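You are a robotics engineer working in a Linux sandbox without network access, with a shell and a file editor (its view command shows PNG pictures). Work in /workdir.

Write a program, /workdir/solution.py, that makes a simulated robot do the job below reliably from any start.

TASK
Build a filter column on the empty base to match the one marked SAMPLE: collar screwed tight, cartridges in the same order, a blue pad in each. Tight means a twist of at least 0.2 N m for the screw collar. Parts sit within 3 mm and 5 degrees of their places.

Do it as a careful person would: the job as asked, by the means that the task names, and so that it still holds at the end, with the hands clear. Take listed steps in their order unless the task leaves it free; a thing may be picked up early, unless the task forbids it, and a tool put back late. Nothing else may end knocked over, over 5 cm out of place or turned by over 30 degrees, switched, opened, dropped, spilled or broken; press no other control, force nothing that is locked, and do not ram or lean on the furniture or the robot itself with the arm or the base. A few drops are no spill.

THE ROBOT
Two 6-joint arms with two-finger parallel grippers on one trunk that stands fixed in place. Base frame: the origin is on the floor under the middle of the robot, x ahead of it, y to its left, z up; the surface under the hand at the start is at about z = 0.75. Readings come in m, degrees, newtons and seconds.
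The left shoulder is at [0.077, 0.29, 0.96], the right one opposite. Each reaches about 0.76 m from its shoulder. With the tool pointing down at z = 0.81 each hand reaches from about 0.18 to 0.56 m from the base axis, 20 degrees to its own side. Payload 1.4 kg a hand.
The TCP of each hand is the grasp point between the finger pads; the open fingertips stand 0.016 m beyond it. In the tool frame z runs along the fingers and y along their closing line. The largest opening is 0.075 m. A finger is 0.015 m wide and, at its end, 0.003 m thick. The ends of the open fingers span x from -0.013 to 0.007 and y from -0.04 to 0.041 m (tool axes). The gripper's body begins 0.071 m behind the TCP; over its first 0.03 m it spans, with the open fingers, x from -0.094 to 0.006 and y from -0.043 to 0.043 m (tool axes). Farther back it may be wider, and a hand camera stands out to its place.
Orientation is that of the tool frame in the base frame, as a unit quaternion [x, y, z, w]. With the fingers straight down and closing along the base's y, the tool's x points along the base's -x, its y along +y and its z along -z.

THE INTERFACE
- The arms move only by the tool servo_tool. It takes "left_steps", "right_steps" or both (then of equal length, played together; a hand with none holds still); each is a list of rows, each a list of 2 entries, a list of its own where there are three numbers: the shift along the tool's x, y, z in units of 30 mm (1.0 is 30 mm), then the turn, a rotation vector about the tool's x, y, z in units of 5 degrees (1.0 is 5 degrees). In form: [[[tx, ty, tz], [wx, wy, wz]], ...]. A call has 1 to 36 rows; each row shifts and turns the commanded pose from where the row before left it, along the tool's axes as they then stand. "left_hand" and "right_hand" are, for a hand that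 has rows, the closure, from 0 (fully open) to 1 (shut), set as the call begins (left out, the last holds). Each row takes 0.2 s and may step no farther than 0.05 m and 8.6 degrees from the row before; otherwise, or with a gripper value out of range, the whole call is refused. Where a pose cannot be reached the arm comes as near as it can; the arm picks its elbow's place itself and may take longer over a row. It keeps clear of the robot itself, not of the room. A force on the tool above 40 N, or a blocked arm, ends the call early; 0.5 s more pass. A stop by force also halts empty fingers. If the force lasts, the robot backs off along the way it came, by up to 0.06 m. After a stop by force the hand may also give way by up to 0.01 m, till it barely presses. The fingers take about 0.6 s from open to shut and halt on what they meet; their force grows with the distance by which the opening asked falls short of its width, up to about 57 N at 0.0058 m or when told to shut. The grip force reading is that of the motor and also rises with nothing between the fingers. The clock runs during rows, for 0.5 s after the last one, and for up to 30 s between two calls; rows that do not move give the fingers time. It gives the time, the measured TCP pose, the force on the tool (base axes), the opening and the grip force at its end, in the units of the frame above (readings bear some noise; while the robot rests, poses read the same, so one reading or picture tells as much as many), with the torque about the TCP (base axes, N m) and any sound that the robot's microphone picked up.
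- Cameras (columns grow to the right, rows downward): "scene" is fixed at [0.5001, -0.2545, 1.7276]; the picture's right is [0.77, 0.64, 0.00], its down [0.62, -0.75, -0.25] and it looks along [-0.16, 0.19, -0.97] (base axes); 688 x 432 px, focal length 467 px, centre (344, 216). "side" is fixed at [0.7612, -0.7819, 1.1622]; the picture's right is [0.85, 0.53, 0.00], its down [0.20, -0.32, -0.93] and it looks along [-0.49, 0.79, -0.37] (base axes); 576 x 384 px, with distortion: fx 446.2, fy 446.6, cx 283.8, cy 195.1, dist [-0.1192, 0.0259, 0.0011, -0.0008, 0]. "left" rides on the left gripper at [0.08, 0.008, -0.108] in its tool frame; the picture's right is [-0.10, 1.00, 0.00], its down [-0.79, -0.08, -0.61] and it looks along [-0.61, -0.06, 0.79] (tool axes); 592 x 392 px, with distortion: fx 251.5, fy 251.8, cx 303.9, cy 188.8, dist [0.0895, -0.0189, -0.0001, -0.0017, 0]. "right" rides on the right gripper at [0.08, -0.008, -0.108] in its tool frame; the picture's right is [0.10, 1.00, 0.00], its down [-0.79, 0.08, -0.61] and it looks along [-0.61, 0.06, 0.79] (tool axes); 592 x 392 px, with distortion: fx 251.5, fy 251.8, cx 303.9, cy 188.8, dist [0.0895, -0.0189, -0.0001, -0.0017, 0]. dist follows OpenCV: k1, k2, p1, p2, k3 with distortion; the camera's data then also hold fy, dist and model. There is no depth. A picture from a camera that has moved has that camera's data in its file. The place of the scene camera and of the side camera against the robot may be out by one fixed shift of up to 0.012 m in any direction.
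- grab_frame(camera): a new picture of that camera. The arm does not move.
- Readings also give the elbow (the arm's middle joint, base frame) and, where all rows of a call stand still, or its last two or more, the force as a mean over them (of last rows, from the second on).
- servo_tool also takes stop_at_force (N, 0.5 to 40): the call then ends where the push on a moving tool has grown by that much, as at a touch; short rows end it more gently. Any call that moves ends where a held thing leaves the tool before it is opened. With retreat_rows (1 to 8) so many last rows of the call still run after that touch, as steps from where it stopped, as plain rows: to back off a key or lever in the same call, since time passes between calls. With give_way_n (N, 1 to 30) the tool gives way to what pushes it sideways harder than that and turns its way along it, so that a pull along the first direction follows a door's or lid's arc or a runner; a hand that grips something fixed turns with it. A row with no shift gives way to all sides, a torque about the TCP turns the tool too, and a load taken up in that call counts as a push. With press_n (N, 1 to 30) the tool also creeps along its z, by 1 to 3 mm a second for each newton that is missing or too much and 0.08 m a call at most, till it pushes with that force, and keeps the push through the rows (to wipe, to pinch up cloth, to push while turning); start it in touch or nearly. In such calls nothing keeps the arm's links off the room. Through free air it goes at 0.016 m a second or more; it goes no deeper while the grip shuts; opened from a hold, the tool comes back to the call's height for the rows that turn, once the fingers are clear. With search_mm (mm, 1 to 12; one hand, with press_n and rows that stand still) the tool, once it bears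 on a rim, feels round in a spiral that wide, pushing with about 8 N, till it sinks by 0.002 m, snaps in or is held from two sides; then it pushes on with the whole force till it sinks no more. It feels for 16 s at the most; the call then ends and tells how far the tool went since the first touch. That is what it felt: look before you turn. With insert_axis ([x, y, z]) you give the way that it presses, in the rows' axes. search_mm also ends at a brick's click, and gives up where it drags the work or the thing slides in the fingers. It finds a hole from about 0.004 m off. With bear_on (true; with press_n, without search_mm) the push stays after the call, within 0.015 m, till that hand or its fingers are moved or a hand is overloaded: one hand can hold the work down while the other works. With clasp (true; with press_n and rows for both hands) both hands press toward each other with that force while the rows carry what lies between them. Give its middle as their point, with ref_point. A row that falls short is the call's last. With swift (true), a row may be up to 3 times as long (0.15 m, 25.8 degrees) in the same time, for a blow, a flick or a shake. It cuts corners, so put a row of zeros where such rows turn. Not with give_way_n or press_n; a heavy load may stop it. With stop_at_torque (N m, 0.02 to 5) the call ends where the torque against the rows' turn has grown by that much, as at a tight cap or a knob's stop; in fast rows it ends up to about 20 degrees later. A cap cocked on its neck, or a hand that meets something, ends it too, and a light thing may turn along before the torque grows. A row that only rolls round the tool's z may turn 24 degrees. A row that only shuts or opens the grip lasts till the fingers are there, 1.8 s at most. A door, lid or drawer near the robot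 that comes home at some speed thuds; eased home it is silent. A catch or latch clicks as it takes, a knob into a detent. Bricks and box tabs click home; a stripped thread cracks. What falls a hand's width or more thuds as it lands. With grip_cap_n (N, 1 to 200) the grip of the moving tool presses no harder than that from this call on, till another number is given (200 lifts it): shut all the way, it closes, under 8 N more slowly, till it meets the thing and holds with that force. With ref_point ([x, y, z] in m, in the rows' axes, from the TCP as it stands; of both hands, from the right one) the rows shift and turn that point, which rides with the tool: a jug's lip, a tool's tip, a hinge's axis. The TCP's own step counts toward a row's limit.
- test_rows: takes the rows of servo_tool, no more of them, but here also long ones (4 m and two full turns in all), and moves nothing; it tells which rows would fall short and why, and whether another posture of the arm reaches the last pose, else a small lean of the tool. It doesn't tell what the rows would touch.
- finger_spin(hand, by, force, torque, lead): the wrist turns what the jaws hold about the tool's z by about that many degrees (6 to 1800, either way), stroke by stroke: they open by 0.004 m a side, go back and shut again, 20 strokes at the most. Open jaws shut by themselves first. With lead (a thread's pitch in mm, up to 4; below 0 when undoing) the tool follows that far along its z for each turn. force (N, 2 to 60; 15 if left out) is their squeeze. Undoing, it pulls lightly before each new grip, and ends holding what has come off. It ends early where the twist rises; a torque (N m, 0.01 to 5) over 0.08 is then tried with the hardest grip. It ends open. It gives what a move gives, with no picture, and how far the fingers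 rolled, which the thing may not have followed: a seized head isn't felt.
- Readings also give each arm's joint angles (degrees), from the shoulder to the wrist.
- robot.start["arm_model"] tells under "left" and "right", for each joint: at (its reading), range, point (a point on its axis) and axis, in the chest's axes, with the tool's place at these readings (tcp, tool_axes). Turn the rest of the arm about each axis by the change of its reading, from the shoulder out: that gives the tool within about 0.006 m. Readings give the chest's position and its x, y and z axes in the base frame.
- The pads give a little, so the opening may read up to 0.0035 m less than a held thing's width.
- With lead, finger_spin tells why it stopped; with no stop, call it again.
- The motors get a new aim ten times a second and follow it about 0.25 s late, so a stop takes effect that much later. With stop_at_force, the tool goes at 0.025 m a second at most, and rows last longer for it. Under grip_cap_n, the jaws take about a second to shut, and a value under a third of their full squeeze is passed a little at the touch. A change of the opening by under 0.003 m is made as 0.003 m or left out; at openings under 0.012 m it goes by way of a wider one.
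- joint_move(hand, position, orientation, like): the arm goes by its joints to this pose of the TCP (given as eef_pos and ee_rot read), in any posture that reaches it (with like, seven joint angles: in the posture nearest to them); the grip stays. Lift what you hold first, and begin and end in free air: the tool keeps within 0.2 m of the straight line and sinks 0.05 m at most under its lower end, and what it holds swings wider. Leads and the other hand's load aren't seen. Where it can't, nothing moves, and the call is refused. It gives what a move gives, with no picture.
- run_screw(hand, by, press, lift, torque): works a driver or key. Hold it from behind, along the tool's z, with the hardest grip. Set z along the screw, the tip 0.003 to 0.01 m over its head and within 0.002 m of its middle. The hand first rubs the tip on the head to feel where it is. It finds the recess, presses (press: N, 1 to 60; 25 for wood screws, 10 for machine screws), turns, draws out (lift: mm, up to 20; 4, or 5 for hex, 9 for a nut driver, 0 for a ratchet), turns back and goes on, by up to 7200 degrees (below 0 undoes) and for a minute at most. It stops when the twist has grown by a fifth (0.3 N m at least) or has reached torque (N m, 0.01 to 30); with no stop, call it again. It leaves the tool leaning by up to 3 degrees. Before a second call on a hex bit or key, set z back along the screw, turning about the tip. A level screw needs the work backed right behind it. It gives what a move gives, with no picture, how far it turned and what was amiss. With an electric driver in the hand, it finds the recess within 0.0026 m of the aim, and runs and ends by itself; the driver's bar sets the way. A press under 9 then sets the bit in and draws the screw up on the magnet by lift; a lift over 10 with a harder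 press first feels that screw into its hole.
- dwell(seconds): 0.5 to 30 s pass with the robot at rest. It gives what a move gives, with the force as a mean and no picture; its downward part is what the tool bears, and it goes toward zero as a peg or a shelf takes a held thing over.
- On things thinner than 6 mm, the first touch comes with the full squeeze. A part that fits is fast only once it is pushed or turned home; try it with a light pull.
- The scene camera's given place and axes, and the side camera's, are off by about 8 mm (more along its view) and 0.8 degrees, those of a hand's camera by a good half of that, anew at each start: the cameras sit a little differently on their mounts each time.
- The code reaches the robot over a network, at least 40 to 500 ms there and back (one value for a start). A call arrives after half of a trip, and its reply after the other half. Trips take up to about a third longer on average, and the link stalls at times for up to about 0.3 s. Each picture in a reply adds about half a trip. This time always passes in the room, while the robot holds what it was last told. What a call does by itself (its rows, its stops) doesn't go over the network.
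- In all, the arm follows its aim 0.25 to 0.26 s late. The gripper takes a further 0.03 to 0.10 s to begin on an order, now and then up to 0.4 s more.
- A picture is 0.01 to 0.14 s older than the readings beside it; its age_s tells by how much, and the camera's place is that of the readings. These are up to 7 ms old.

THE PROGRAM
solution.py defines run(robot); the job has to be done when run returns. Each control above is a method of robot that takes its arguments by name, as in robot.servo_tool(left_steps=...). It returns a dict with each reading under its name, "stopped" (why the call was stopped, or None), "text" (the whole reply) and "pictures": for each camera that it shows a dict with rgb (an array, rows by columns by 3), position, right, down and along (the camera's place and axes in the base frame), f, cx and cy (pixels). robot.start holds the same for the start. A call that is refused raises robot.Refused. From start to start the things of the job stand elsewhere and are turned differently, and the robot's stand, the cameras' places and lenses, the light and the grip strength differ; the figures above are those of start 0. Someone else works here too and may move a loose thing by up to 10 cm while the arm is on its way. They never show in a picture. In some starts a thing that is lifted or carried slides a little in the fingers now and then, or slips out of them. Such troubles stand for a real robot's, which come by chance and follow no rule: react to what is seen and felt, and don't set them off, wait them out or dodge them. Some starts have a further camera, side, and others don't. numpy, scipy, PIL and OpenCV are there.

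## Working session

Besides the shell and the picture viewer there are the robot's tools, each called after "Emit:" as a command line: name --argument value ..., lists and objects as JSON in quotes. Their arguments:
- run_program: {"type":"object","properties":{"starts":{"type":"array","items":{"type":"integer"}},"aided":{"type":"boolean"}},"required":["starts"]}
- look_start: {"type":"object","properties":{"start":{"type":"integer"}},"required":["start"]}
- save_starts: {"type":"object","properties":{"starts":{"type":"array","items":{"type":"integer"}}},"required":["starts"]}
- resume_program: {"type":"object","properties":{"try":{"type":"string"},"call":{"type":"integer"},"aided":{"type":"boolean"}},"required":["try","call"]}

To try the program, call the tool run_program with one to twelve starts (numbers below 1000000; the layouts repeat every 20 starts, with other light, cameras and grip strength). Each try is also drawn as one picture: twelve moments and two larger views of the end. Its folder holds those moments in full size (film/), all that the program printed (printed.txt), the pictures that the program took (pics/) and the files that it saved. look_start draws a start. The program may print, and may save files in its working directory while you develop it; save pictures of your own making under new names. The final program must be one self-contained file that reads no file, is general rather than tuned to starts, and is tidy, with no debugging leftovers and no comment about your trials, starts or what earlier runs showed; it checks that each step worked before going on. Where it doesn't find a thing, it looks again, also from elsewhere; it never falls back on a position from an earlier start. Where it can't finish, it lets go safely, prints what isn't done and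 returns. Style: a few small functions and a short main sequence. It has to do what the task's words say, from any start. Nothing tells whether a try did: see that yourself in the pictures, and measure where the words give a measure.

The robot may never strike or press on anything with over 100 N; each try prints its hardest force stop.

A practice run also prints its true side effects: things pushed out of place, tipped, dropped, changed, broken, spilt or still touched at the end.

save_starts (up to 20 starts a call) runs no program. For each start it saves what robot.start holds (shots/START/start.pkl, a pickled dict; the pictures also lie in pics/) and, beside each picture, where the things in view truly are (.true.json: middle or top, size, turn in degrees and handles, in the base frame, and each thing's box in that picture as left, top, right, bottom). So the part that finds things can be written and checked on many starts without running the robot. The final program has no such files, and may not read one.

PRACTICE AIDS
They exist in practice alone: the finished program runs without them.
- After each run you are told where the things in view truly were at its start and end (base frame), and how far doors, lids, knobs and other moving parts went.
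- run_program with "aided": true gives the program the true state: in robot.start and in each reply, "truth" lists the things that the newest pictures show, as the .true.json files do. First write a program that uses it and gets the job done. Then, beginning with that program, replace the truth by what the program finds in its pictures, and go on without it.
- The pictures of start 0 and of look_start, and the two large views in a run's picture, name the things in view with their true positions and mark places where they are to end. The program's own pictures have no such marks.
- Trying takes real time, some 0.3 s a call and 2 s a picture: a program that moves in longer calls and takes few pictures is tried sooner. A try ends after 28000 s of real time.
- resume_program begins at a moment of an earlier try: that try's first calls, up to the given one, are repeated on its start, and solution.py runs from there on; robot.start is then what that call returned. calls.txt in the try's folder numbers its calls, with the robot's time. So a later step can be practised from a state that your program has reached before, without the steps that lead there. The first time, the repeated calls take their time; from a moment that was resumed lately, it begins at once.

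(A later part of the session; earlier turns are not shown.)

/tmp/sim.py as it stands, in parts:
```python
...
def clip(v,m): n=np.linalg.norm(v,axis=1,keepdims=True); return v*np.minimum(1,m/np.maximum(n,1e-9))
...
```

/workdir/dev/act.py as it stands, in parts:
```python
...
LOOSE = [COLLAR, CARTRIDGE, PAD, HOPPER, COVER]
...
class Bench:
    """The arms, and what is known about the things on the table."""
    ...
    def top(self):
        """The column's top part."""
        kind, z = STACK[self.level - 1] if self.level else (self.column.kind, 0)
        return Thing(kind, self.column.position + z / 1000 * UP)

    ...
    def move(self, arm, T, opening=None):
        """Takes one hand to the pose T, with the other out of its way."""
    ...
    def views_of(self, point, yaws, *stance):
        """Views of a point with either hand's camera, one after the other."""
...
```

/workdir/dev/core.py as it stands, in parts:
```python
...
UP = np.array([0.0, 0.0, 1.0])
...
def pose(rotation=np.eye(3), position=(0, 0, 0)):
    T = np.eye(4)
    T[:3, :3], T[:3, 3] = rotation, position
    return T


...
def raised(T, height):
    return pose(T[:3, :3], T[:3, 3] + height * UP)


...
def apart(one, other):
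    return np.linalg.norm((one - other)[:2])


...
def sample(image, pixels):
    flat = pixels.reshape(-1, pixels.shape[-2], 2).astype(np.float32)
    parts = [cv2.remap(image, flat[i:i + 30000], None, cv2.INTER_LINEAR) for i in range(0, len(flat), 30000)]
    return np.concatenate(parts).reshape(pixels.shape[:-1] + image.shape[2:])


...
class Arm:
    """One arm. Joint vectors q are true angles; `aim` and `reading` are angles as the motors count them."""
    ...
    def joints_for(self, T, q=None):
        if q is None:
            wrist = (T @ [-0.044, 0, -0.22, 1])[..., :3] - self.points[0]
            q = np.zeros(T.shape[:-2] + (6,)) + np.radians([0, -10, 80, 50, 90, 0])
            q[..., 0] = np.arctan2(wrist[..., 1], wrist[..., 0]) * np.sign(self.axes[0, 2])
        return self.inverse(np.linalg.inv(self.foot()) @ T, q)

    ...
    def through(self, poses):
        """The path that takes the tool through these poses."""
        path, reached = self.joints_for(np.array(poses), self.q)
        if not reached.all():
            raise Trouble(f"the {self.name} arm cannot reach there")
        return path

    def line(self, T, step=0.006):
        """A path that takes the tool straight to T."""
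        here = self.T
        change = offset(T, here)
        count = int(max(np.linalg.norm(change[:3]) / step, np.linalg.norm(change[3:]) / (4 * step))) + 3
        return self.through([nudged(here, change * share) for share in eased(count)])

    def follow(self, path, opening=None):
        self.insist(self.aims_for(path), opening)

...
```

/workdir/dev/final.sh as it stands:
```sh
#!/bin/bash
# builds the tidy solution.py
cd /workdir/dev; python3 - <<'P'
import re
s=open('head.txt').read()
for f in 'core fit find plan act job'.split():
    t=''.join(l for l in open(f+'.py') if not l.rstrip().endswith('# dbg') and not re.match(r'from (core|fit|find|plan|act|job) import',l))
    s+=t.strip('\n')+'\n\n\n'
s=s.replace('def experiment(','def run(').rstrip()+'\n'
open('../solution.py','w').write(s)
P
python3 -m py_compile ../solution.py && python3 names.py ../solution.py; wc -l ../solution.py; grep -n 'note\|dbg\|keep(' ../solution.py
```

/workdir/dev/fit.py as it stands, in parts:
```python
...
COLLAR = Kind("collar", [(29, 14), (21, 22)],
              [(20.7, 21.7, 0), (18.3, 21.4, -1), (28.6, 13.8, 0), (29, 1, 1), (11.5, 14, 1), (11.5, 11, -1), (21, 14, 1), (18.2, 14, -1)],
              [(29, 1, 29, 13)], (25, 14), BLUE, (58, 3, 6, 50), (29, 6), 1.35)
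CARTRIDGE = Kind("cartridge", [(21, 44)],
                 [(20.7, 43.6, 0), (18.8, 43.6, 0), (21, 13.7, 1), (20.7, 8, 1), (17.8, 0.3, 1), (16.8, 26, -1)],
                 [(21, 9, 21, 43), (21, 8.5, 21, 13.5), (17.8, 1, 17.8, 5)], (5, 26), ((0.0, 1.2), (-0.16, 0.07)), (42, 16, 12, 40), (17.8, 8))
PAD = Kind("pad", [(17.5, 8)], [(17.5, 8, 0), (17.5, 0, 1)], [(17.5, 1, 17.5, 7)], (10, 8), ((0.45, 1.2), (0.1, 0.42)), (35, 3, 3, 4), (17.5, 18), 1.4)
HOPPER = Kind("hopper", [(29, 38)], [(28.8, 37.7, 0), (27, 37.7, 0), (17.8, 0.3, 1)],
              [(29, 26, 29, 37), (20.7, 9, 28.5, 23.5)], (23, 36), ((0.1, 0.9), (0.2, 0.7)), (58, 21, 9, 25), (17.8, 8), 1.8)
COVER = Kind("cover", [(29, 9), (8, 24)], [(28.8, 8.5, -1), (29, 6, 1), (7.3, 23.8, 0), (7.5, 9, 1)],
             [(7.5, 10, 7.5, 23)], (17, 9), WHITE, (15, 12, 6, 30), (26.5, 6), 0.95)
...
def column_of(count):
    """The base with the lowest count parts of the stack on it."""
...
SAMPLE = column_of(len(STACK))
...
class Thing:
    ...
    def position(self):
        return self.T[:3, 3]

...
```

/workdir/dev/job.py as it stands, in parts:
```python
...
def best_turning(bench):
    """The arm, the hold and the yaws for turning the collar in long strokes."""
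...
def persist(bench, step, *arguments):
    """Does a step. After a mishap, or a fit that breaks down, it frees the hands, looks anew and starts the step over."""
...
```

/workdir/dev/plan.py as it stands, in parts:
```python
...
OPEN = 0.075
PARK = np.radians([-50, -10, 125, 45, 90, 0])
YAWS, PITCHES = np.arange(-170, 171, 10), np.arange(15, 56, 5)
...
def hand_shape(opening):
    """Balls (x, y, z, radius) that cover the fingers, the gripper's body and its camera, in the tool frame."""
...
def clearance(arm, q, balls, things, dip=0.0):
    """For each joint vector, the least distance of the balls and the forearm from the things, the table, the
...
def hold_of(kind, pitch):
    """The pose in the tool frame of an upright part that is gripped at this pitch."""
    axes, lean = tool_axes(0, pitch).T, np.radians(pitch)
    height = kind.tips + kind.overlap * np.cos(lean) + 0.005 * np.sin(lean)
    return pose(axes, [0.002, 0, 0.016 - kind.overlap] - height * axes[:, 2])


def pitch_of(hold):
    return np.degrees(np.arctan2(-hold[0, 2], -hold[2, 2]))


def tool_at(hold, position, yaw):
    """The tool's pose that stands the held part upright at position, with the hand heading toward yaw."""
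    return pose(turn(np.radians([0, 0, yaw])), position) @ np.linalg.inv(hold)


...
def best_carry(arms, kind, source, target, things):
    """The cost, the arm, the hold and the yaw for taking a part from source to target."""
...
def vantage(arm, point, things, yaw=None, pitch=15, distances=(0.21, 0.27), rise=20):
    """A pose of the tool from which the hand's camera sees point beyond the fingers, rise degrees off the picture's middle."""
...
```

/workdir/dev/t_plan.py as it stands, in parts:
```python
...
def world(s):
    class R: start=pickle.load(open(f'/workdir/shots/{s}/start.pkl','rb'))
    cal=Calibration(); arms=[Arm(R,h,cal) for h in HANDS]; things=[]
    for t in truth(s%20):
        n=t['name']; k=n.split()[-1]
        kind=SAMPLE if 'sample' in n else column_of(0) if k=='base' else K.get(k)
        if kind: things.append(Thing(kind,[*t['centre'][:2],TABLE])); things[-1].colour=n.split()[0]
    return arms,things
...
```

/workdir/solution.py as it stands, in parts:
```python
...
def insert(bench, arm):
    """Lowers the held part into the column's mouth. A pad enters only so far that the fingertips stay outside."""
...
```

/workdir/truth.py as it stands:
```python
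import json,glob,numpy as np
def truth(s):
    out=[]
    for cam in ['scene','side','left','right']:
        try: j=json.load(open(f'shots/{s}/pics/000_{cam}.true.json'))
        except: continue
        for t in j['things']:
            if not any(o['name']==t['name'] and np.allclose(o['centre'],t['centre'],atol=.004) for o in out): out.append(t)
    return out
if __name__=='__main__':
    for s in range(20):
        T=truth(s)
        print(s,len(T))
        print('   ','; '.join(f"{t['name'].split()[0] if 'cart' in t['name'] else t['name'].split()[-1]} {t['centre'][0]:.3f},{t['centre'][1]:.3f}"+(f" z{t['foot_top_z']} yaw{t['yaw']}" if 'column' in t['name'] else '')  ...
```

```bash
cd /workdir/dev; ./final.sh; cmp ../solution.py ../runs/042_start280/solution.py && echo same; cat t_plan.py; echo ------; cat t_eff.py | head -40; cd ..; python truth.py | grep -v '^[0-9]' | head -0; python - <<'P'
import sys; sys.path.insert(0,'/workdir')
from truth import truth
import numpy as np
np.set_printoptions(precision=3,suppress=True,linewidth=200)
R={}
for s in range(20):
    T=truth(s); b=[t for t in T if t['name']=='column base'][0]['centre'][:2]
    for t in T:
        n=t['name'].split()[-1]
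        if n in('cartridge','pad','hopper','cover','collar','column','base'): R.setdefault(n,[]).append(np.r_[t['centre'][:2],np.subtract(t['centre'][:2],b),np.hypot(*np.subtract(t['centre'][:2],b))])
    P=[t for t in T if t['name'].split()[-1] in('cartridge','pad','hopper','cover','collar','column','base')]
    R.setdefault('gap',[]).append([min(np.hypot(*np.subtract(a['centre'][:2],c['centre'][:2]))-a['size'][0]/2-c['size'][0]/2 for i,a in enumerate(P) for c in P[:i])])
for n,v in R.items(): v=np.array(v); print(n,len(v),v.min(0),v.max(0))
P
```

```text
undefined set() unused ['run']
1700 ../solution.py
same
from plan import *
import pickle,sys,os,time
os.chdir('/workdir'); sys.path.append('/workdir'); from truth import truth
K={k.name:k for k in (COLLAR,CARTRIDGE,PAD,HOPPER,COVER)}
def world(s):
    class R: start=pickle.load(open(f'/workdir/shots/{s}/start.pkl','rb'))
    cal=Calibration(); arms=[Arm(R,h,cal) for h in HANDS]; things=[]
    for t in truth(s%20):
        n=t['name']; k=n.split()[-1]
        kind=SAMPLE if 'sample' in n else column_of(0) if k=='base' else K.get(k)
        if kind: things.append(Thing(kind,[*t['centre'][:2],TABLE])); things[-1].colour=n.split()[0]
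    return arms,things
if __name__=='__main__':
  for s in range(20):
    arms,things=world(s); col=[t for t in things if t.colour=='column'][0]; out=''; t0=time.time()
    steps=[('screw',50,1)]+sum([[(c,60+36*i,2+i),('strainer',102+36*i,2+i)] for i,c in enumerate(('quartz','carbon','porcelain','granite'))],[])+[('filling',204,6),('dust',236,7)]
    for name,z,n in steps:
        c=[(best_carry(arms,t.kind,t.position,col.position+z/1000*UP,things),t) for t in things if t.colour==name]
        (cost,a,h,y),t=min(c,key=lambda e:e[0][0]); things.remove(t); col.kind=column_of(n)
        out+=f' {name[:2]}:{a.name[0]}{np.degrees(np.arctan2(-h[0,2],-h[2,2])):.0f}/{cost:.0f}'
    print(s,out,flush=True)
------
from t_plan import *
from job import *
for s in range(20):
    arms,things=world(s); col=[t for t in things if t.colour=='column'][0]
    b=Bench.__new__(Bench); b.arms=arms; b.column=col; b.level=1; col.kind=column_of(1); b.placed=None
    b.sample=[t for t in things if t.kind is SAMPLE][0]; b.loose=[t for t in things if t.kind in LOOSE and t.kind is not COLLAR]
    t0=time.time()
    for t in b.loose:
        if effort(b,t,Thing(column_of(6 if t.kind is COVER else 5),col.position))>6:
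            print(s,t.colour,t.position[:2].round(2),'col',col.position[:2].round(2),[int(round(effort(b,t,Thing(column_of(l),col.position)))) for l in range(1,7)])
print(time.time()-t0)
base 20 [ 0.484 -0.172  0.     0.     0.   ] [0.639 0.05  0.    0.    0.   ]
cartridge 80 [ 0.345 -0.463 -0.212 -0.355  0.1  ] [0.576 0.039 0.048 0.14  0.355]
pad 80 [ 0.313 -0.237 -0.237 -0.078  0.101] [0.668 0.373 0.155 0.444 0.489]
hopper 20 [ 0.316 -0.3   -0.225 -0.141  0.118] [0.624 0.183 0.08  0.23  0.298]
cover 20 [ 0.346 -0.379 -0.235 -0.293  0.105] [ 0.593 -0.005  0.103  0.066  0.311]
collar 20 [ 0.322 -0.237 -0.219 -0.136  0.121] [ 0.529  0.089 -0.048  0.164  0.253]
column 20 [ 0.468  0.088 -0.126  0.234  0.241] [0.595 0.304 0.061 0.364 0.378]
gap 20 [0.018] [0.039]
```

```bash
cd /workdir/dev; cat > t_dry.py <<'P'
"""Kinematic dry run of the whole sequence on random layouts (perception stubbed by the truth)."""
from t_plan import *
import core,fit,find,plan,act,job,traceback
from job import *
np.set_printoptions(precision=3,suppress=True,linewidth=200)
LOG=[]
for m in (core,fit,find,plan,act,job): m.note=lambda *a:LOG.append(' '.join(map(str,a)))
job.print=lambda *a:None
W=[world(s)[1] for s in range(20)]
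COL=dict(quartz='green',carbon='black',porcelain='yellow',granite='white')
def base_of(w): return [t for t in w if t.colour=='column'][0]
def layout(seed):
    r=np.random.default_rng(seed); J=lambda s:np.r_[r.uniform(-s,s,2),0]
    w=W[r.integers(20)]; b=base_of(w).position+J(0.03); b[0]=np.clip(b[0],0.47,0.65)
    w2=W[r.integers(20)]; s=[t for t in w2 if t.kind is SAMPLE][0].position-base_of(w2).position+b+J(0.02); s[0]=np.clip(s[0],0.45,0.62); s[1]=min(s[1],0.33)
    things=[Thing(column_of(0),b),Thing(SAMPLE,s)]
    ok=lambda t,p,gap:all(apart(p,o.position)>t.kind.radius+o.kind.radius+gap for o in things if o is not t)
    for proto in [t for t in W[0] if t.kind in LOOSE]:
        while True:
            w=W[r.integers(20)]; c=[t for t in w if t.colour==proto.colour and t.kind is proto.kind]
            if not c: continue
            p=c[r.integers(len(c))].position-base_of(w).position+b+J(0.03)
            if 0.31<p[0]<0.67 and -0.47<p[1]<0.38 and ok(proto,p,0.02) and apart(p,b)>0.1 and apart(p,s)>0.095: break
        t=Thing(proto.kind,p); t.colour=COL.get(proto.colour); things.append(t)
    if r.random()<0.6:
        t=things[r.integers(2,len(things))]
        for _ in range(50):
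            a=r.uniform(0,6.3); p=t.position+r.uniform(0.04,0.1)*np.array([np.cos(a),np.sin(a),0])
            if 0.31<p[0]<0.67 and ok(t,p,0.015): t.T[:3,3]=p; break
    return things
def send(self,aims,opening=None,**o):
    self.aim=self.reading=np.asarray(aims)[-1]
    if opening is not None: self.gap=opening if opening>0 else self.want
Arm.send=send; Arm.sync=lambda s:None; Arm.aims_for=lambda s,path,share=0.9:np.asarray(path)
def descend(self,T,point,depth=0.0,slack=0,touch=0):
    self.follow(self.through([raised(T,-depth)])); return -depth
Arm.descend=descend; Arm.lift=lambda s,h,p:s.follow(s.line(raised(s.T,h)))
Bench.look=lambda s,a:type('V',(),dict(located=True))(); Bench.refresh=lambda s,v:None; Bench.scene=lambda s:None
def confirm_(bench,arm,thing,yaw):
    bench.move(arm,vantage(arm,thing.position+thing.kind.height*UP,bench.things,yaw+(-30,30,0,-60)[thing.doubts%4],20),OPEN); arm.want=thing.kind.width; return True
job.confirm=confirm_; job.look_at_hold=lambda *a,**k:None; job.refind=lambda b,a,v,t,s:(t.T.copy(),9); job.sits=lambda *a:True; job.wiggle=lambda *a:None
def tighten_(bench):
    arm,hold,yaws=best_turning(bench); LOG.append(f'turning {np.ptp(yaws)}'); p=bench.top().position
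    bench.move(arm,tool_at(hold,p+0.04*UP,yaws[0]),OPEN); arm.follow(arm.through([tool_at(hold,p,y) for y in yaws])); arm.follow(arm.line(raised(arm.T,0.045)))
def dry(seed):
    LOG.clear(); things=layout(seed); b=Bench.__new__(Bench); b.arms=world(seed%20)[0]
    b.column,b.sample,b.loose,b.placed,b.level,b.axis=things[0],things[1],things[2:],None,0,None
    for a in b.arms: a.aim=a.reading=PARK.copy()
    steps=[(lambda b:(next(b.views_of(b.sample.position+0.12*UP,(None,-40,40),30,(0.24,0.3),8))),),(add,COLLAR),(tighten_,)]
    for c in COL.values(): steps+=[(add,CARTRIDGE,c),(add,PAD)]
    steps+=[(add,HOPPER),(add,COVER),(withdraw,)]; res='ok'
    try:
        for i,s in enumerate(steps): persist(b,*s)
    except Failure as f: res=f'FAIL step {i}: {f}; base {b.column.position[:2]} sample {b.sample.position[:2]} left {[(t.kind.name,t.position[:2].round(3).tolist()) for t in b.loose][:4]}'
    except Exception: res='CRASH '+traceback.format_exc()[-400:]
    tr=sorted({l[8:60] for l in LOG if l.startswith('TROUBLE')})
    print(seed,res,'relays',sum('set down' in l for l in LOG),[l for l in LOG if l.startswith('turning')],tr or '',flush=True)
if __name__=='__main__':
    for seed in (range(int(sys.argv[1]),int(sys.argv[2])) if len(sys.argv)==3 else [int(sys.argv[1])]): dry(seed)
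    if len(sys.argv)==2: print('\n'.join(l[:140] for l in LOG if not l.startswith('  ')))
P
export OMP_NUM_THREADS=1 OPENBLAS_NUM_THREADS=1; time python t_dry.py 0 2
```

```text
0 ok relays 0 ['turning 100'] 
1 ok relays 0 ['turning 100'] 
real	1m4.212s
user	1m3.665s
sys	0m0.332s
```

```bash
cd /workdir/dev; export OMP_NUM_THREADS=1 OPENBLAS_NUM_THREADS=1; (python t_dry.py 2 52 > /tmp/dry_a.txt 2>&1 &  python t_dry.py 52 102 > /tmp/dry_b.txt 2>&1; wait); cat /tmp/dry_a.txt /tmp/dry_b.txt | grep -c ' ok '
```

```text
Still running in the background as job /tmp/bash_jobs.1000/701ac2d957e5 (pid 12187).
```

```bash
sleep 240; cat /tmp/dry_a.txt /tmp/dry_b.txt | wc -l; cat /tmp/dry_a.txt /tmp/dry_b.txt | grep -vE "ok relays [0-2] \['turning (100|90|80)'\] $" | cut -c1-330
```

```text
100
7 FAIL step 13: there were too many mishaps; base [ 0.538 -0.084] sample [0.45  0.272] left [] relays 0 ['turning 100'] ['the right arm cannot reach there']
8 FAIL step 13: there were too many mishaps; base [0.616 0.039] sample [0.567 0.33 ] left [] relays 0 ['turning 70'] ['the left arm cannot reach there']
10 FAIL step 13: there were too many mishaps; base [ 0.621 -0.144] sample [0.583 0.149] left [] relays 1 ['turning 80'] ['the right arm cannot reach there']
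12 FAIL step 13: there were too many mishaps; base [ 0.616 -0.111] sample [0.62  0.117] left [] relays 1 ['turning 80'] ['the right arm cannot reach there']
13 FAIL step 13: there were too many mishaps; base [ 0.598 -0.051] sample [0.607 0.207] left [] relays 0 ['turning 90'] ['the right arm cannot reach there']
20 FAIL step 13: there were too many mishaps; base [ 0.575 -0.093] sample [0.62  0.138] left [] relays 0 ['turning 100'] ['the right arm cannot reach there']
28 FAIL step 13: there were too many mishaps; base [ 0.563 -0.156] sample [0.562 0.101] left [] relays 0 ['turning 100'] ['the right arm cannot reach there']
29 FAIL step 13: there were too many mishaps; base [ 0.514 -0.1  ] sample [0.45  0.196] left [] relays 0 ['turning 100'] ['the right arm cannot reach there']
37 FAIL step 13: there were too many mishaps; base [ 0.569 -0.17 ] sample [0.533 0.075] left [] relays 0 ['turning 100'] ['the right arm cannot reach there']
46 FAIL step 13: there were too many mishaps; base [ 0.474 -0.03 ] sample [0.502 0.242] left [] relays 0 ['turning 100'] ['the right arm cannot reach there']
49 FAIL step 10: no pad was found within reach; base [ 0.547 -0.092] sample [0.57  0.154] left [('pad', [0.669, 0.107]), ('hopper', [0.556, 0.029]), ('cover', [0.431, -0.142])] relays 0 ['turning 100'] 
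50 FAIL step 13: there were too many mishaps; base [ 0.65  -0.161] sample [0.543 0.091] left [] relays 0 ['turning 90'] ['the right arm cannot reach there']
68 FAIL step 13: there were too many mishaps; base [ 0.506 -0.085] sample [0.513 0.204] left [] relays 0 ['turning 100'] ['the right arm cannot reach there']
71 FAIL step 13: there were too many mishaps; base [ 0.515 -0.103] sample [0.581 0.119] left [] relays 0 ['turning 100'] ['the right arm cannot reach there']
79 FAIL step 10: no pad was found within reach; base [ 0.509 -0.107] sample [0.514 0.131] left [('pad', [0.6, 0.075]), ('hopper', [0.343, -0.062]), ('cover', [0.327, -0.225])] relays 0 ['turning 100'] 
82 FAIL step 13: there were too many mishaps; base [0.608 0.033] sample [0.603 0.322] left [] relays 0 ['turning 90'] ['the left arm cannot reach there']
84 FAIL step 13: there were too many mishaps; base [ 0.564 -0.157] sample [0.535 0.084] left [] relays 0 ['turning 100'] ['the right arm cannot reach there']
85 FAIL step 13: there were too many mishaps; base [0.585 0.048] sample [0.525 0.33 ] left [] relays 0 ['turning 80'] ['the left arm cannot reach there']
89 FAIL step 13: there were too many mishaps; base [ 0.593 -0.056] sample [0.569 0.261] left [] relays 1 ['turning 90'] ['the right arm cannot reach there']
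91 FAIL step 13: there were too many mishaps; base [0.612 0.069] sample [0.62  0.317] left [] relays 0 ['turning 80'] ['the left arm cannot reach there']
98 FAIL step 10: no pad was found within reach; base [ 0.567 -0.078] sample [0.582 0.16 ] left [('pad', [0.642, 0.082]), ('hopper', [0.581, 0.033]), ('cover', [0.549, -0.18])] relays 0 ['turning 100'] 
```

```bash
cd /workdir/dev; sed -i 's/Arm.descend=descend; Arm.lift=.*/Arm.descend=descend/' t_dry.py; cat > t_dry2.py <<'P'
from t_dry import *
for seed,xy in ((49,(0.669,0.107)),(79,(0.6,0.075)),(98,(0.642,0.082))):
    things=layout(seed); arms=world(seed%20)[0]; pad=min(things,key=lambda t:apart(t.position,np.r_[xy,0]))
    c=lambda th:'%s %.1f p%.0f y%d'%((lambda r:(r[1].name,r[0],pitch_of(r[2]),r[3]))(best_carry(arms,PAD,pad.position,pad.position,th)))
    print(seed,'all',c(things),'| none',c([pad]),'| fixed only',c(things[:2]),'| sample only',c(things[1:2]))
    for t in things[2:]:
        if t is not pad and apart(t.position,pad.position)<0.25: print('   without',t.kind.name,t.position[:2],c([o for o in things if o is not t]))
    print('   fixed with grown column',[c([Thing(column_of(l),things[0].position),things[1]]) for l in (1,3,5)])
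P
python t_dry2.py
```

```text
49 all right inf p15 y-170 | none left 2.7 p45 y-20 | fixed only right inf p15 y-170 | sample only right inf p15 y-170
   without hopper [0.556 0.029] right inf p15 y-170
   fixed with grown column ['right inf p15 y-170', 'right inf p15 y-170', 'right inf p15 y-170']
79 all right inf p15 y-170 | none left 2.0 p35 y-20 | fixed only right inf p15 y-170 | sample only right 13.7 p50 y60
   without cartridge [0.433 0.007] right inf p15 y-170
   without pad [ 0.666 -0.138] right inf p15 y-170
   fixed with grown column ['right inf p15 y-170', 'right inf p15 y-170', 'right inf p15 y-170']
98 all right inf p15 y-170 | none left 2.3 p40 y-20 | fixed only right inf p15 y-170 | sample only right inf p15 y-170
   without pad [0.474 0.114] right inf p15 y-170
   without pad [0.416 0.124] right inf p15 y-170
   without pad [0.499 0.036] right inf p15 y-170
   without hopper [0.581 0.033] right inf p15 y-170
   fixed with grown column ['right inf p15 y-170', 'right inf p15 y-170', 'right inf p15 y-170']
```

```bash
cd /workdir/dev; cat > t_dry2.py <<'P'
from t_dry import *
def best(arms,pos,things,opening,pitches,yaws):
    out=[]
    for arm in arms:
        T=np.array([[tool_at(hold_of(PAD,p),pos,y) for y in yaws] for p in pitches]); ok=True; room=9; q=None
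        for rise in (0,0.05):
            q,reached=arm.joints_for(pose(position=rise*UP)@T,q)
            _,_,elbow,nod,swing,roll=np.moveaxis(np.degrees(q),-1,0)
            spare=np.min([0.65*(elbow-34),86-np.abs(nod),72-np.abs(swing-90),112-np.abs(roll),165-elbow],0)
            ok=ok&reached&(spare>0); room=np.minimum(room,clearance(arm,q,hand_shape(opening),things,dip=0.03))
        room=np.where(ok,room,-1); i,j=np.unravel_index(room.argmax(),room.shape); out.append('%s %.0f p%d y%d'%(arm.name[0],room[i,j]*1000,pitches[i],yaws[j]))
    return out
for seed,xy in ((49,(0.669,0.107)),(79,(0.6,0.075)),(98,(0.642,0.082))):
    things=layout(seed); arms=world(seed%20)[0]; pad=min(things,key=lambda t:apart(t.position,np.r_[xy,0]))
    for op in (0.06,0.047,0.0):
        print(seed,op,best(arms,pad.position,things[:2],op,PITCHES,YAWS),best(arms,pad.position,things[:2],op,np.arange(0,71,2.5),np.arange(-120,121,2.5)))
P
python t_dry2.py
```

```text
49 0.06 ['r -1000 p15 y-170', 'l -10 p55 y30'] ['r -29 p65 y25', 'l -5 p45 y17']
49 0.047 ['r -1000 p15 y-170', 'l -6 p50 y20'] ['r -29 p65 y25', 'l -4 p47 y17']
49 0.0 ['r -1000 p15 y-170', 'l -1 p50 y20'] ['r -29 p65 y25', 'l 6 p50 y25']
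79 0.06 ['r 3 p45 y50', 'l -3 p45 y30'] ['r 6 p47 y62', 'l -1 p42 y35']
79 0.047 ['r 8 p45 y50', 'l 2 p40 y30'] ['r 8 p45 y50', 'l 2 p40 y32']
79 0.0 ['r 16 p45 y40', 'l 12 p45 y30'] ['r 19 p42 y42', 'l 15 p45 y37']
98 0.06 ['r -1 p55 y30', 'l 0 p50 y30'] ['r 4 p52 y32', 'l 4 p52 y32']
98 0.047 ['r -1 p55 y30', 'l 6 p50 y30'] ['r 6 p52 y30', 'l 6 p50 y30']
98 0.0 ['r -1 p55 y30', 'l 14 p45 y20'] ['r 6 p52 y30', 'l 19 p47 y27']
```

```bash
cd /workdir; ls; cmp solution.py runs/042_start280/solution.py && echo same; wc -l solution.py; ls dev | head -80; ls runs | tail -5
```

```text
__pycache__
dev
montage.py
pics
runs
shots
solution.py
start0
truth.py
same
1700 solution.py
act.py
an1.py
an10.py
an11.py
an12.py
an2.py
an3.py
an4.py
an5.py
an6.py
an7.py
an8.py
an9.py
bak023
bak029
bak035
bak040
cap.py
cloth0.py
cloth1.py
core.py
crops.py
e1.py
e10.py
e11.py
e12.py
e13.py
e14.py
e15.py
e2.py
e3.py
e4.py
e6.py
e7.py
e8.py
e9.py
ed.py
final.sh
final_v1.py
find.py
fit.py
harness.py
head.txt
inject.py
inject2.py
job.py
joints.py
kv.py
lib0.py
meas.py
mk.sh
mont.py
names.py
old
ov.py
plan.py
plot.py
q.py
replay.py
res.py
ringmap.py
rp.py
t1.py
t39.py
t_247.py
t_250.py
t_257.py
t_askew.py
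t_band.py
t_block.py
t_col.py
t_col2.py
t_core.py
t_core2.py
t_core3.py
t_crop.py
t_det.py
t_dims.py
t_dry.py
t_dry2.py
042_start287
042_start288
042_start289
043_start285
043_start287
```

```bash
cd /workdir; sed -n 1,450p solution.py
```

```text
"""Builds a filter column on the empty base to match the sample.

The hand cameras locate themselves on the patterned table cloth, which corrects the soft arms' readings.
Parts are found by colour and outline. Each is gripped, seen in the fingers, lowered into place and checked there.
"""
from contextlib import suppress
from copy import copy
from itertools import chain, islice

import cv2
import numpy as np
from scipy.spatial import cKDTree
from scipy.spatial.transform import Rotation

TABLE = 0.75
HANDS = ("right", "left")
UP = np.array([0.0, 0.0, 1.0])


class Trouble(Exception):
    """A step that went wrong and may be tried again."""


class Failure(Exception):
    """A step that cannot be done."""


# ---------------------------------------------------------------- geometry

def turn(vector):
    return Rotation.from_rotvec(vector).as_matrix()


def turn_of(matrix):
    return Rotation.from_matrix(matrix.reshape(-1, 3, 3)).as_rotvec().reshape(matrix.shape[:-1])


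def pose(rotation=np.eye(3), position=(0, 0, 0)):
    T = np.eye(4)
    T[:3, :3], T[:3, 3] = rotation, position
    return T


def apply(T, points):
    return points @ np.swapaxes(T[..., :3, :3], -1, -2) + (T[:3, 3] if T.ndim == 2 else T[..., None, :3, 3])


def nudged(T, change):
    """T shifted by change[:3] and turned about its own origin by change[3:], in base axes."""
    return pose(turn(change[3:]) @ T[:3, :3], T[:3, 3] + change[:3])


def raised(T, height):
    return pose(T[:3, :3], T[:3, 3] + height * UP)


def offset(T, start):
    """The change that takes start to T."""
    relative = T[..., :3, :3] @ np.swapaxes(start[..., :3, :3], -1, -2)
    return np.concatenate([T[..., :3, 3] - start[..., :3, 3], turn_of(relative)], -1)


def apart(one, other):
    return np.linalg.norm((one - other)[:2])


def cross_matrix(v):
    return np.cross(np.eye(3), v[..., None, :])


def tool_axes(yaw, pitch):
    """Fingers down, leaning by pitch toward the heading yaw (degrees); they close level."""
    return turn(np.radians([0, 0, yaw])) @ turn(np.radians([0, -pitch, 0])) @ np.diag([-1.0, 1.0, -1.0])


def eased(count):
    """Shares of a way, in count steps that begin and end gently."""
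    share = np.arange(1, count + 1) / count
    return share ** 2 * (3 - 2 * share)


def peak_shift(before, at, after):
    return 0.5 * (after - before) / np.maximum(2 * at - after - before, 1e-9)


# ---------------------------------------------------------------- pictures

class View:
    """A picture and the pose of its camera (x right, y down, z along)."""

    def __init__(self, picture):
        self.rgb = np.ascontiguousarray(picture["rgb"])
        axes = np.array([picture["right"], picture["down"], picture["along"]]).T
        self.given = self.T = pose(Rotation.from_matrix(axes).as_matrix(), picture["position"])
        self.f = np.array([picture["f"], picture.get("fy", picture["f"])], float)
        self.centre = np.array([picture["cx"], picture["cy"]], float)
        self.dist = np.array(picture.get("dist", np.zeros(5)), float)
        self.edges, self.shown, self.corners = {}, np.ones(self.rgb.shape[:2], np.float32), None

    def hide(self, points):
        """Leaves out the part of the picture that the hull of these points covers."""
        cv2.fillConvexPoly(self.shown, cv2.convexHull(self.project(points).round().astype(np.int32)), 0)

    def project(self, points):
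        """Pixels of points; those behind or far beside the camera land outside the picture."""
        local = (points - self.T[:3, 3]) @ self.T[:3, :3]
        x, y = (np.clip(local[..., i] / np.maximum(local[..., 2], 1e-4), -1.4, 1.4) for i in (0, 1))
        k1, k2, p1, p2, k3 = self.dist
        r2 = x * x + y * y
        gain = 1 + r2 * (k1 + r2 * (k2 + r2 * k3))
        bent = [x * gain + 2 * p1 * x * y + p2 * (r2 + 2 * x * x), y * gain + p1 * (r2 + 2 * y * y) + 2 * p2 * x * y]
        return np.stack(bent, -1) * self.f + self.centre

    def rays(self, pixels):
        normal = ((pixels - self.centre) / self.f).reshape(-1, 1, 2)
        straight = cv2.undistortPointsIter(normal, np.eye(3), self.dist, None, None, (3, 20, 1e-7))[:, 0]
        return np.c_[straight, np.ones(len(straight))]

    def inside(self, pixels, margin=1):
        return ((pixels > margin) & (pixels < np.array(self.rgb.shape[1::-1]) - 1 - margin)).all(-1)


def sample(image, pixels):
    flat = pixels.reshape(-1, pixels.shape[-2], 2).astype(np.float32)
    parts = [cv2.remap(image, flat[i:i + 30000], None, cv2.INTER_LINEAR) for i in range(0, len(flat), 30000)]
    return np.concatenate(parts).reshape(pixels.shape[:-1] + image.shape[2:])


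def on_table(T, rays, height=TABLE):
    way = rays @ T[:3, :3].T
    return T[:3, 3] + way * ((height - T[2, 3]) / np.minimum(way[:, 2:], -1e-3))


def from_above(view, reach, step):
    """A grid of points on the table around the camera, their colours in the view, and which of them it shows."""
    low = np.maximum(view.T[:2, 3] - reach, [0.2, -0.9])
    high = np.maximum(np.minimum(view.T[:2, 3] + reach, [1.1, 0.6]), low + 0.05)
    x, y = np.meshgrid(np.arange(low[0], high[0], step), np.arange(low[1], high[1], step), indexing="ij")
    points = np.stack([x, y, np.full_like(x, TABLE)], -1)
    pixels = view.project(points)
    return points, sample(view.rgb.astype(np.float32), pixels), view.inside(pixels)


def cloth_corners(view, reach):
    """Rays to the points where the triangles of the table cloth meet."""
    step = 0.0012
    points, colours, seen = from_above(view, reach, step)
    x, y, grey = points[..., 0], points[..., 1], cv2.cvtColor(colours, cv2.COLOR_RGB2GRAY)
    seen = cv2.erode(seen.astype(np.uint8), np.ones((15, 15)), borderValue=0) > 0
    u, v = np.mgrid[-11:12, -11:12]
    ring = (u * u + v * v) * np.exp(-(u * u + v * v) / 28.0)
    ring, angle = ring / ring.sum(), 3 * np.arctan2(u, v)
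    mean, square, cos, sin = (cv2.filter2D(image, -1, kernel) for image, kernel in (
        (grey, ring), (grey * grey, ring), (grey, ring * np.cos(angle)), (grey, ring * np.sin(angle))))
    score = 2 * (cos ** 2 + sin ** 2) / (np.maximum(square - mean ** 2, 0) + 25)
    i, j = np.nonzero(seen & (score > 0.6) & (score == cv2.dilate(score, np.ones((9, 9)))))
    if not len(i):
        return np.zeros((0, 3))
    points = np.c_[x[i, j] + step * peak_shift(score[i - 1, j], score[i, j], score[i + 1, j]),
                   y[i, j] + step * peak_shift(score[i, j - 1], score[i, j], score[i, j + 1]), np.full(len(i), TABLE)]
    local = apply(np.linalg.inv(view.T), points)
    return local / local[:, 2:]


def corner_errors(T, rays, points):
    """Misfit of rays and table points in units of its noise, and its derivatives by the camera's pose."""
    way = points - T[:3, 3]
    local = way @ T[:3, :3]
    normal = local[:, :2] / local[:, 2:]
    slope = np.concatenate([np.tile(np.eye(2), (len(way), 1, 1)), -normal[..., None]], 2) / local[:, 2, None, None]
    slope = slope @ T[:3, :3].T
    noise = 0.0003 ** 2 * slope[..., :2] @ np.swapaxes(slope[..., :2], 1, 2) + 0.0006 ** 2 * np.eye(2)
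    whiten = np.linalg.inv(np.linalg.cholesky(noise))
    error = (whiten @ (normal - rays[:, :2])[..., None])[..., 0]
    return error, whiten @ np.concatenate([-slope, slope @ cross_matrix(way)], 2)


def softened(error, slope):
    """Errors and derivatives as flat least squares terms, with little weight on outliers."""
    weight = 1 / np.sqrt(1 + (error ** 2).sum(1) / 4)
    return (error * weight[:, None]).ravel(), (slope * weight[:, None, None]).reshape(-1, slope.shape[-1])


def match_corners(guess, spread, rays, corners):
    """Pairs rays with the map's corners. The cloth repeats, but its waviness tells the repeats apart."""
    tree, prior, hits = cKDTree(corners), np.linalg.inv(spread), on_table(guess, rays)
    company = (np.minimum(cKDTree(hits).query_ball_point(hits, 0.045, return_length=True), 7)
               + 0.6 * np.minimum(tree.query_ball_point(hits, 0.06, return_length=True), 14))
    seed = np.argmin(np.linalg.norm(hits - guess[:3, 3], axis=1) - 0.03 * company)
    order = np.argsort(np.linalg.norm(hits - hits[seed], axis=1))
    vague = np.sqrt(np.diag(spread)[:3].max()) > 0.004 or np.sqrt(np.diag(spread)[3:].max()) > 0.015

    def improved(T, i, j, soft=True):
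        for _ in range(2):
            error, slope = corner_errors(T, rays[i], corners[j])
            error, slope = softened(error, slope) if soft else (error.ravel(), slope.reshape(-1, 6))
            T = nudged(T, -np.linalg.solve(slope.T @ slope + prior, slope.T @ error + prior @ offset(T, guess)))
        return T

    found = []
    for start in tree.query_ball_point(hits[seed], 0.07) if vague else [None]:
        T = guess if start is None else improved(guess, [seed], [start], soft=False)
        for count in (5, 9, 16, 30, 60, 120, 999, 999):
            distance, j = tree.query(on_table(T, rays[order[:count]]))
            i, j = order[:count][distance < 0.008], j[distance < 0.008]
            T = improved(T, i, j) if len(i) > 1 else T
        if len(i) >= 10:
            found.append((np.exp(-(corner_errors(T, rays[i], corners[j])[0] ** 2).sum(1) / 4).sum(), T, i, j))
    if not found:
        return None
    score, T, i, j = max(found, key=lambda entry: entry[0])
    rivals = [other[0] for other in found if np.linalg.norm(other[1][:3, 3] - T[:3, 3]) > 0.01]
    rival = max(rivals, default=np.inf if not vague else 0)
    sure = score > 0.55 * len(i) and (not rivals or score > 1.35 * rival) or score > max(0.3 * len(i), 1.6 * rival, 20)
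    return (T, i, j) if sure else None


class Calibration:
    """A Kalman filter over the errors of the scene camera and of both arms, fed by sights of the cloth."""

    SLACK = np.array([0.0005] * 3 + [0.0015] * 3)
    DOUBT = np.diag([0.01] * 3 + [0.04] * 3) ** 2

    def __init__(self):
        arm = np.r_[np.radians([0.6, 0.8, 0.8, 2.5, 2.5, 2.5]),            # joint zeros
                    [0.002] * 3, np.radians([1.0, 1.0, 0.3]),               # the arm's foot
                    np.radians([0.0, 0.1, 0.1, 0.5, 0.5, 0.5]) + 1e-6,      # sag for each N m
                    np.radians([0.15] * 6),                                 # play
                    [0.004] * 3, np.radians([0.5] * 3)]                     # camera mount
        self.x = np.zeros(66)
        self.spread = np.diag(np.r_[[0.012] * 3, np.radians([1.0] * 3), arm, arm] ** 2)
        self.slot = {"right": slice(6, 36), "left": slice(36, 66)}
        self.scene = self.rays = None

    def map_from(self, scene):
        self.scene, self.rays = scene, scene.corners

    def scene_pose(self, change=0):
        return nudged(self.scene.given, self.x[:6] + change)

    def absorb(self, design, error, gate=np.inf):
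        """The update for whitened errors that change with x by design, unless they are beyond belief."""
        weight = np.linalg.inv(design @ self.spread @ design.T + np.eye(len(error)))
        if error @ weight @ error > gate:
            return False
        gain = self.spread @ design.T @ weight
        self.x -= gain @ error
        self.spread = self.spread - gain @ design @ self.spread
        self.spread = (self.spread + self.spread.T) / 2
        return True

    def fix_map(self):
        self.absorb(np.eye(6, 66) * 1e5, np.zeros(6))

    def refit(self, view):
        """Sets an earlier view right on the map as it is now."""
        match = match_corners(view.T, self.DOUBT, view.corners, on_table(self.scene_pose(), self.rays))
        view.T = match[0] if match else view.T

    def locate(self, arm, view):
        """Sets the true pose of a hand camera's view and learns from it. False if the cloth did not tell."""
        view.T, by_arm = arm.camera_pose(view)
        design = np.zeros((12, 66))
        design[:6, self.slot[arm.name]], design[6:, :6] = by_arm, np.eye(6)
        slack = np.diag(self.SLACK ** 2)
        rays = view.corners = cloth_corners(view, min(0.7, 4 * (view.T[2, 3] - TABLE)))
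        corners = on_table(self.scene_pose(), self.rays)
        spread = design[:6] @ self.spread @ design[:6].T + 4 * slack + self.spread[:6, :6]
        if len(rays) < 10:
            return False
        match = match_corners(view.T, spread, rays, corners) or match_corners(view.T, spread + self.DOUBT, rays, corners)
        if match is None:
            return False
        T, i, j = match
        error, slope = corner_errors(T, rays[i], corners[j])
        moves = np.stack([on_table(self.scene_pose(1e-4 * e), self.rays[j]) - corners[j] for e in np.eye(6)], -1) / 1e-4
        error, slope = softened(error, np.concatenate([slope, -slope[..., :3] @ moves], 2))
        basis, slope = np.linalg.qr(slope)
        error = basis.T @ error - slope[:, :6] @ offset(T, view.T)
        whiten = np.linalg.inv(np.linalg.cholesky(np.eye(12) + slope[:, :6] @ slack @ slope[:, :6].T))
        before = self.x.copy()
        if not self.absorb(whiten @ slope @ design, whiten @ error, gate=60):
            view.T = T
            return True
        change = design @ (self.x - before)
        rest = -slack @ slope[:, :6].T @ whiten.T @ whiten @ (error + slope @ change)
        view.T = nudged(view.T, change[:6] + rest)
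        return True


# ---------------------------------------------------------------- arms

class Arm:
    """One arm. Joint vectors q are true angles; `aim` and `reading` are angles as the motors count them."""

    JOINTS = [0, 1, 3, 4, 5, 6]
    STIFFNESS = np.array([80, 80, 80, 10, 10, 10])
    DEAD = np.radians([1.1, 0.8, 0.75])

    def __init__(self, robot, name, calibration):
        self.robot, self.name, self.calibration = robot, name, calibration
        start, model = robot.start, robot.start["arm_model"][name]
        chest = pose(Rotation.from_matrix(np.array(start["chest axes"]).T).as_matrix(), start["chest position"])
        self.axes = np.array(model["axis"])[self.JOINTS] @ chest[:3, :3].T
        self.axes /= np.linalg.norm(self.axes, axis=1, keepdims=True)
        self.points = apply(chest, np.array(model["point"])[self.JOINTS])
        self.home = np.radians(model["at"])[self.JOINTS]
        self.limits = np.radians(model["range"])[self.JOINTS].T
        self.tool = chest @ pose(Rotation.from_matrix(np.array(model["tool_axes"]).T).as_matrix(), model["tcp"])
        self.reading = self.aim = self.home
        self.strain, self.rest = np.zeros(6), np.eye(4)
        self.held = self.hold = None
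        self.middles = []
        self.take(start)
        self.mount = np.linalg.inv(self.tool) @ View(start["pictures"][name]).given
        self.mounts = [self.mount]

    # kinematics

    def forward(self, q):
        """The tool's pose, its Jacobian and a point on each joint's axis."""
        T, axes, points = np.broadcast_to(np.eye(4), q.shape[:-1] + (4, 4)), [], []
        for i, (axis, point) in enumerate(zip(self.axes, self.points)):
            axes.append(T[..., :3, :3] @ axis)
            points.append(T[..., :3, :3] @ point + T[..., :3, 3])
            twist, angle = np.zeros((4, 4)), (q[..., i] - self.home[i])[..., None, None]
            twist[:3, :3], twist[:3, 3] = cross_matrix(axis), np.cross(point, axis)
            T = T @ (np.eye(4) + np.sin(angle) * twist + (1 - np.cos(angle)) * twist @ twist)
        T, axes, points = T @ self.tool, np.stack(axes, -2), np.stack(points, -2)
        jacobian = np.concatenate([np.cross(axes, T[..., None, :3, 3] - points), axes], -1)
        return T, np.swapaxes(jacobian, -1, -2), points

    def inverse(self, T, q):
        """Joint angles for the poses T, and whether they reach them."""
        q, weight = np.broadcast_to(q, T.shape[:-2] + (6,)), np.array([1, 1, 1, 0.2, 0.2, 0.2])
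        for _ in range(20):
            reached, jacobian, _ = self.forward(q)
            error, jacobian = offset(T, reached) * weight, jacobian * weight[:, None]
            if np.abs(error).max() < 1e-6:
                break
            across = np.swapaxes(jacobian, -1, -2)
            step = np.linalg.solve(across @ jacobian + 1e-5 * np.eye(6), across @ error[..., None])[..., 0]
            q = np.clip(q + step / np.maximum(1, np.abs(step).max(-1, keepdims=True) / 0.4), *self.limits)
        return q, np.abs(error).max(-1) < 2e-4

    # the calibrated model

    @property
    def errors(self):
        return self.calibration.x[self.calibration.slot[self.name]].reshape(5, 6)

    def foot(self):
        return self.rest @ nudged(pose(position=self.points[0]), self.errors[1]) @ pose(position=-self.points[0])

    def weight_torque(self, q):
        T, jacobian, p = self.forward(q)
        masses = ((1.4, (p[..., 1, :] + p[..., 2, :]) / 2, 2), (1.0, (p[..., 2, :] + p[..., 3, :]) / 2, 3),
                  (0.7, p[..., 4, :], 4), (0.9, (T @ [-0.044, 0, -0.11, 1])[..., :3], 6))
        axes = np.swapaxes(jacobian[..., 3:, :], -1, -2)
        return sum((np.cross(at[..., None, :] - p, -9.81 * kg * UP) * axes).sum(-1) * (np.arange(6) < carriers)
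                   for kg, at, carriers in masses)

    def friction(self, q):
        """How far each joint's aim has to lead it before it moves."""
        return np.radians([0.35, 0.55, 1.25, 1.05, 0.72, 0.72] + np.abs(self.weight_torque(q)) * [0, 0.095, 0, 0, 0, 0])

    def bend(self, q, drive):
        """True angles less read ones; drive is the way each joint was last pushed."""
        return self.errors[0] + self.errors[2] * self.weight_torque(q) + self.errors[3] * drive

    @property
    def drive(self):
        return np.tanh(2 * (self.aim - self.reading) / self.friction(self.reading))

    @property
    def q(self):
        return self.reading + self.bend(self.reading, self.drive)

    def pose_at(self, q):
        return self.foot() @ self.forward(q)[0]

    def joints_for(self, T, q=None):
        if q is None:
            wrist = (T @ [-0.044, 0, -0.22, 1])[..., :3] - self.points[0]
            q = np.zeros(T.shape[:-2] + (6,)) + np.radians([0, -10, 80, 50, 90, 0])
            q[..., 0] = np.arctan2(wrist[..., 1], wrist[..., 0]) * np.sign(self.axes[0, 2])
        return self.inverse(np.linalg.inv(self.foot()) @ T, q)

    @property
    def T(self):
        return self.pose_at(self.q)

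    @property
    def middle(self):
        """Where along the closing line the camera sees the things that the fingers have centred."""
        return np.median(self.middles) if self.middles else 0.0

    @property
    def lens(self):
        """The camera's true pose in the tool frame."""
        return nudged(self.mount, self.errors[4])

    def camera_pose(self, view):
        """The expected pose of the camera that took the view, and its derivatives by this arm's errors."""
        reading = self.inverse(view.given @ np.linalg.inv(self.mount), self.reading)[0]
        tool, jacobian, _ = self.forward(reading + self.bend(reading, self.drive))
        T = self.foot() @ tool @ self.lens

        def lever(origin):
            return np.block([[np.eye(3), cross_matrix(origin - T[:3, 3])], [np.zeros((3, 3)), np.eye(3)]])

        joints = lever((self.foot() @ tool)[:3, 3]) @ np.kron(np.eye(2), self.foot()[:3, :3]) @ jacobian
        return T, np.hstack([joints, lever(self.points[0]), joints * self.weight_torque(reading), joints * self.drive,
                             np.kron(np.eye(2), (self.foot() @ tool)[:3, :3])])

    # the controls

    def take(self, reply):
        self.reply = reply
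        T = pose(Rotation.from_quat(reply[self.name + "_ee_rot"]).as_matrix(), reply[self.name + "_eef_pos"])
        angles = np.radians(reply[self.name + "_joint angles"])[self.JOINTS]
        reached, slope, _ = self.forward(angles)
        weight = np.array([20, 20, 20, 1, 1, 1])
        self.reading = angles + np.linalg.solve(slope.T * weight @ slope + np.eye(6), slope.T * weight @ offset(T, reached))
        self.gap = reply[self.name + "_finger_gap"]

    def rows(self, aims):
        T = self.forward(np.vstack([self.aim, aims]))[0]
        steps = np.linalg.inv(T[:-1]) @ T[1:]
        return np.stack([steps[:, :3, 3] / 0.03, np.degrees(turn_of(steps[:, :3, :3])) / 5], 1).tolist()

    def strides(self, path):
        """The steps of a path in units of a brisk row."""
        T = self.forward(path)[0]
        steps = offset(T[1:], T[:-1])
        return np.max([np.linalg.norm(steps[:, :3], axis=1) / 0.035, np.linalg.norm(steps[:, 3:], axis=1) / 0.1,
                       np.abs(np.diff(path, axis=0)).max(1) / 0.1], 0)

    def send(self, aims, opening=None, **options):
        """Plays motor aims as rows; returns why it stopped early, if it did."""
        if opening is not None:
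            options[self.name + "_hand"] = float(np.clip(1 - opening / 0.075, 0, 1))
        ends = np.vstack([self.aim, aims])
        counts = np.ceil(self.strides(ends) / 1.25 + 1e-9).astype(int)
        aims = np.vstack([np.linspace(a, b, count + 1)[1:] for a, b, count in zip(ends, ends[1:], counts)])
        for first in range(0, len(aims), 36):
            part = aims[first:first + 36]
            try:
                self.take(self.robot.servo_tool(**{self.name + "_steps": self.rows(part)}, **options))
            except self.robot.Refused as refusal:
```

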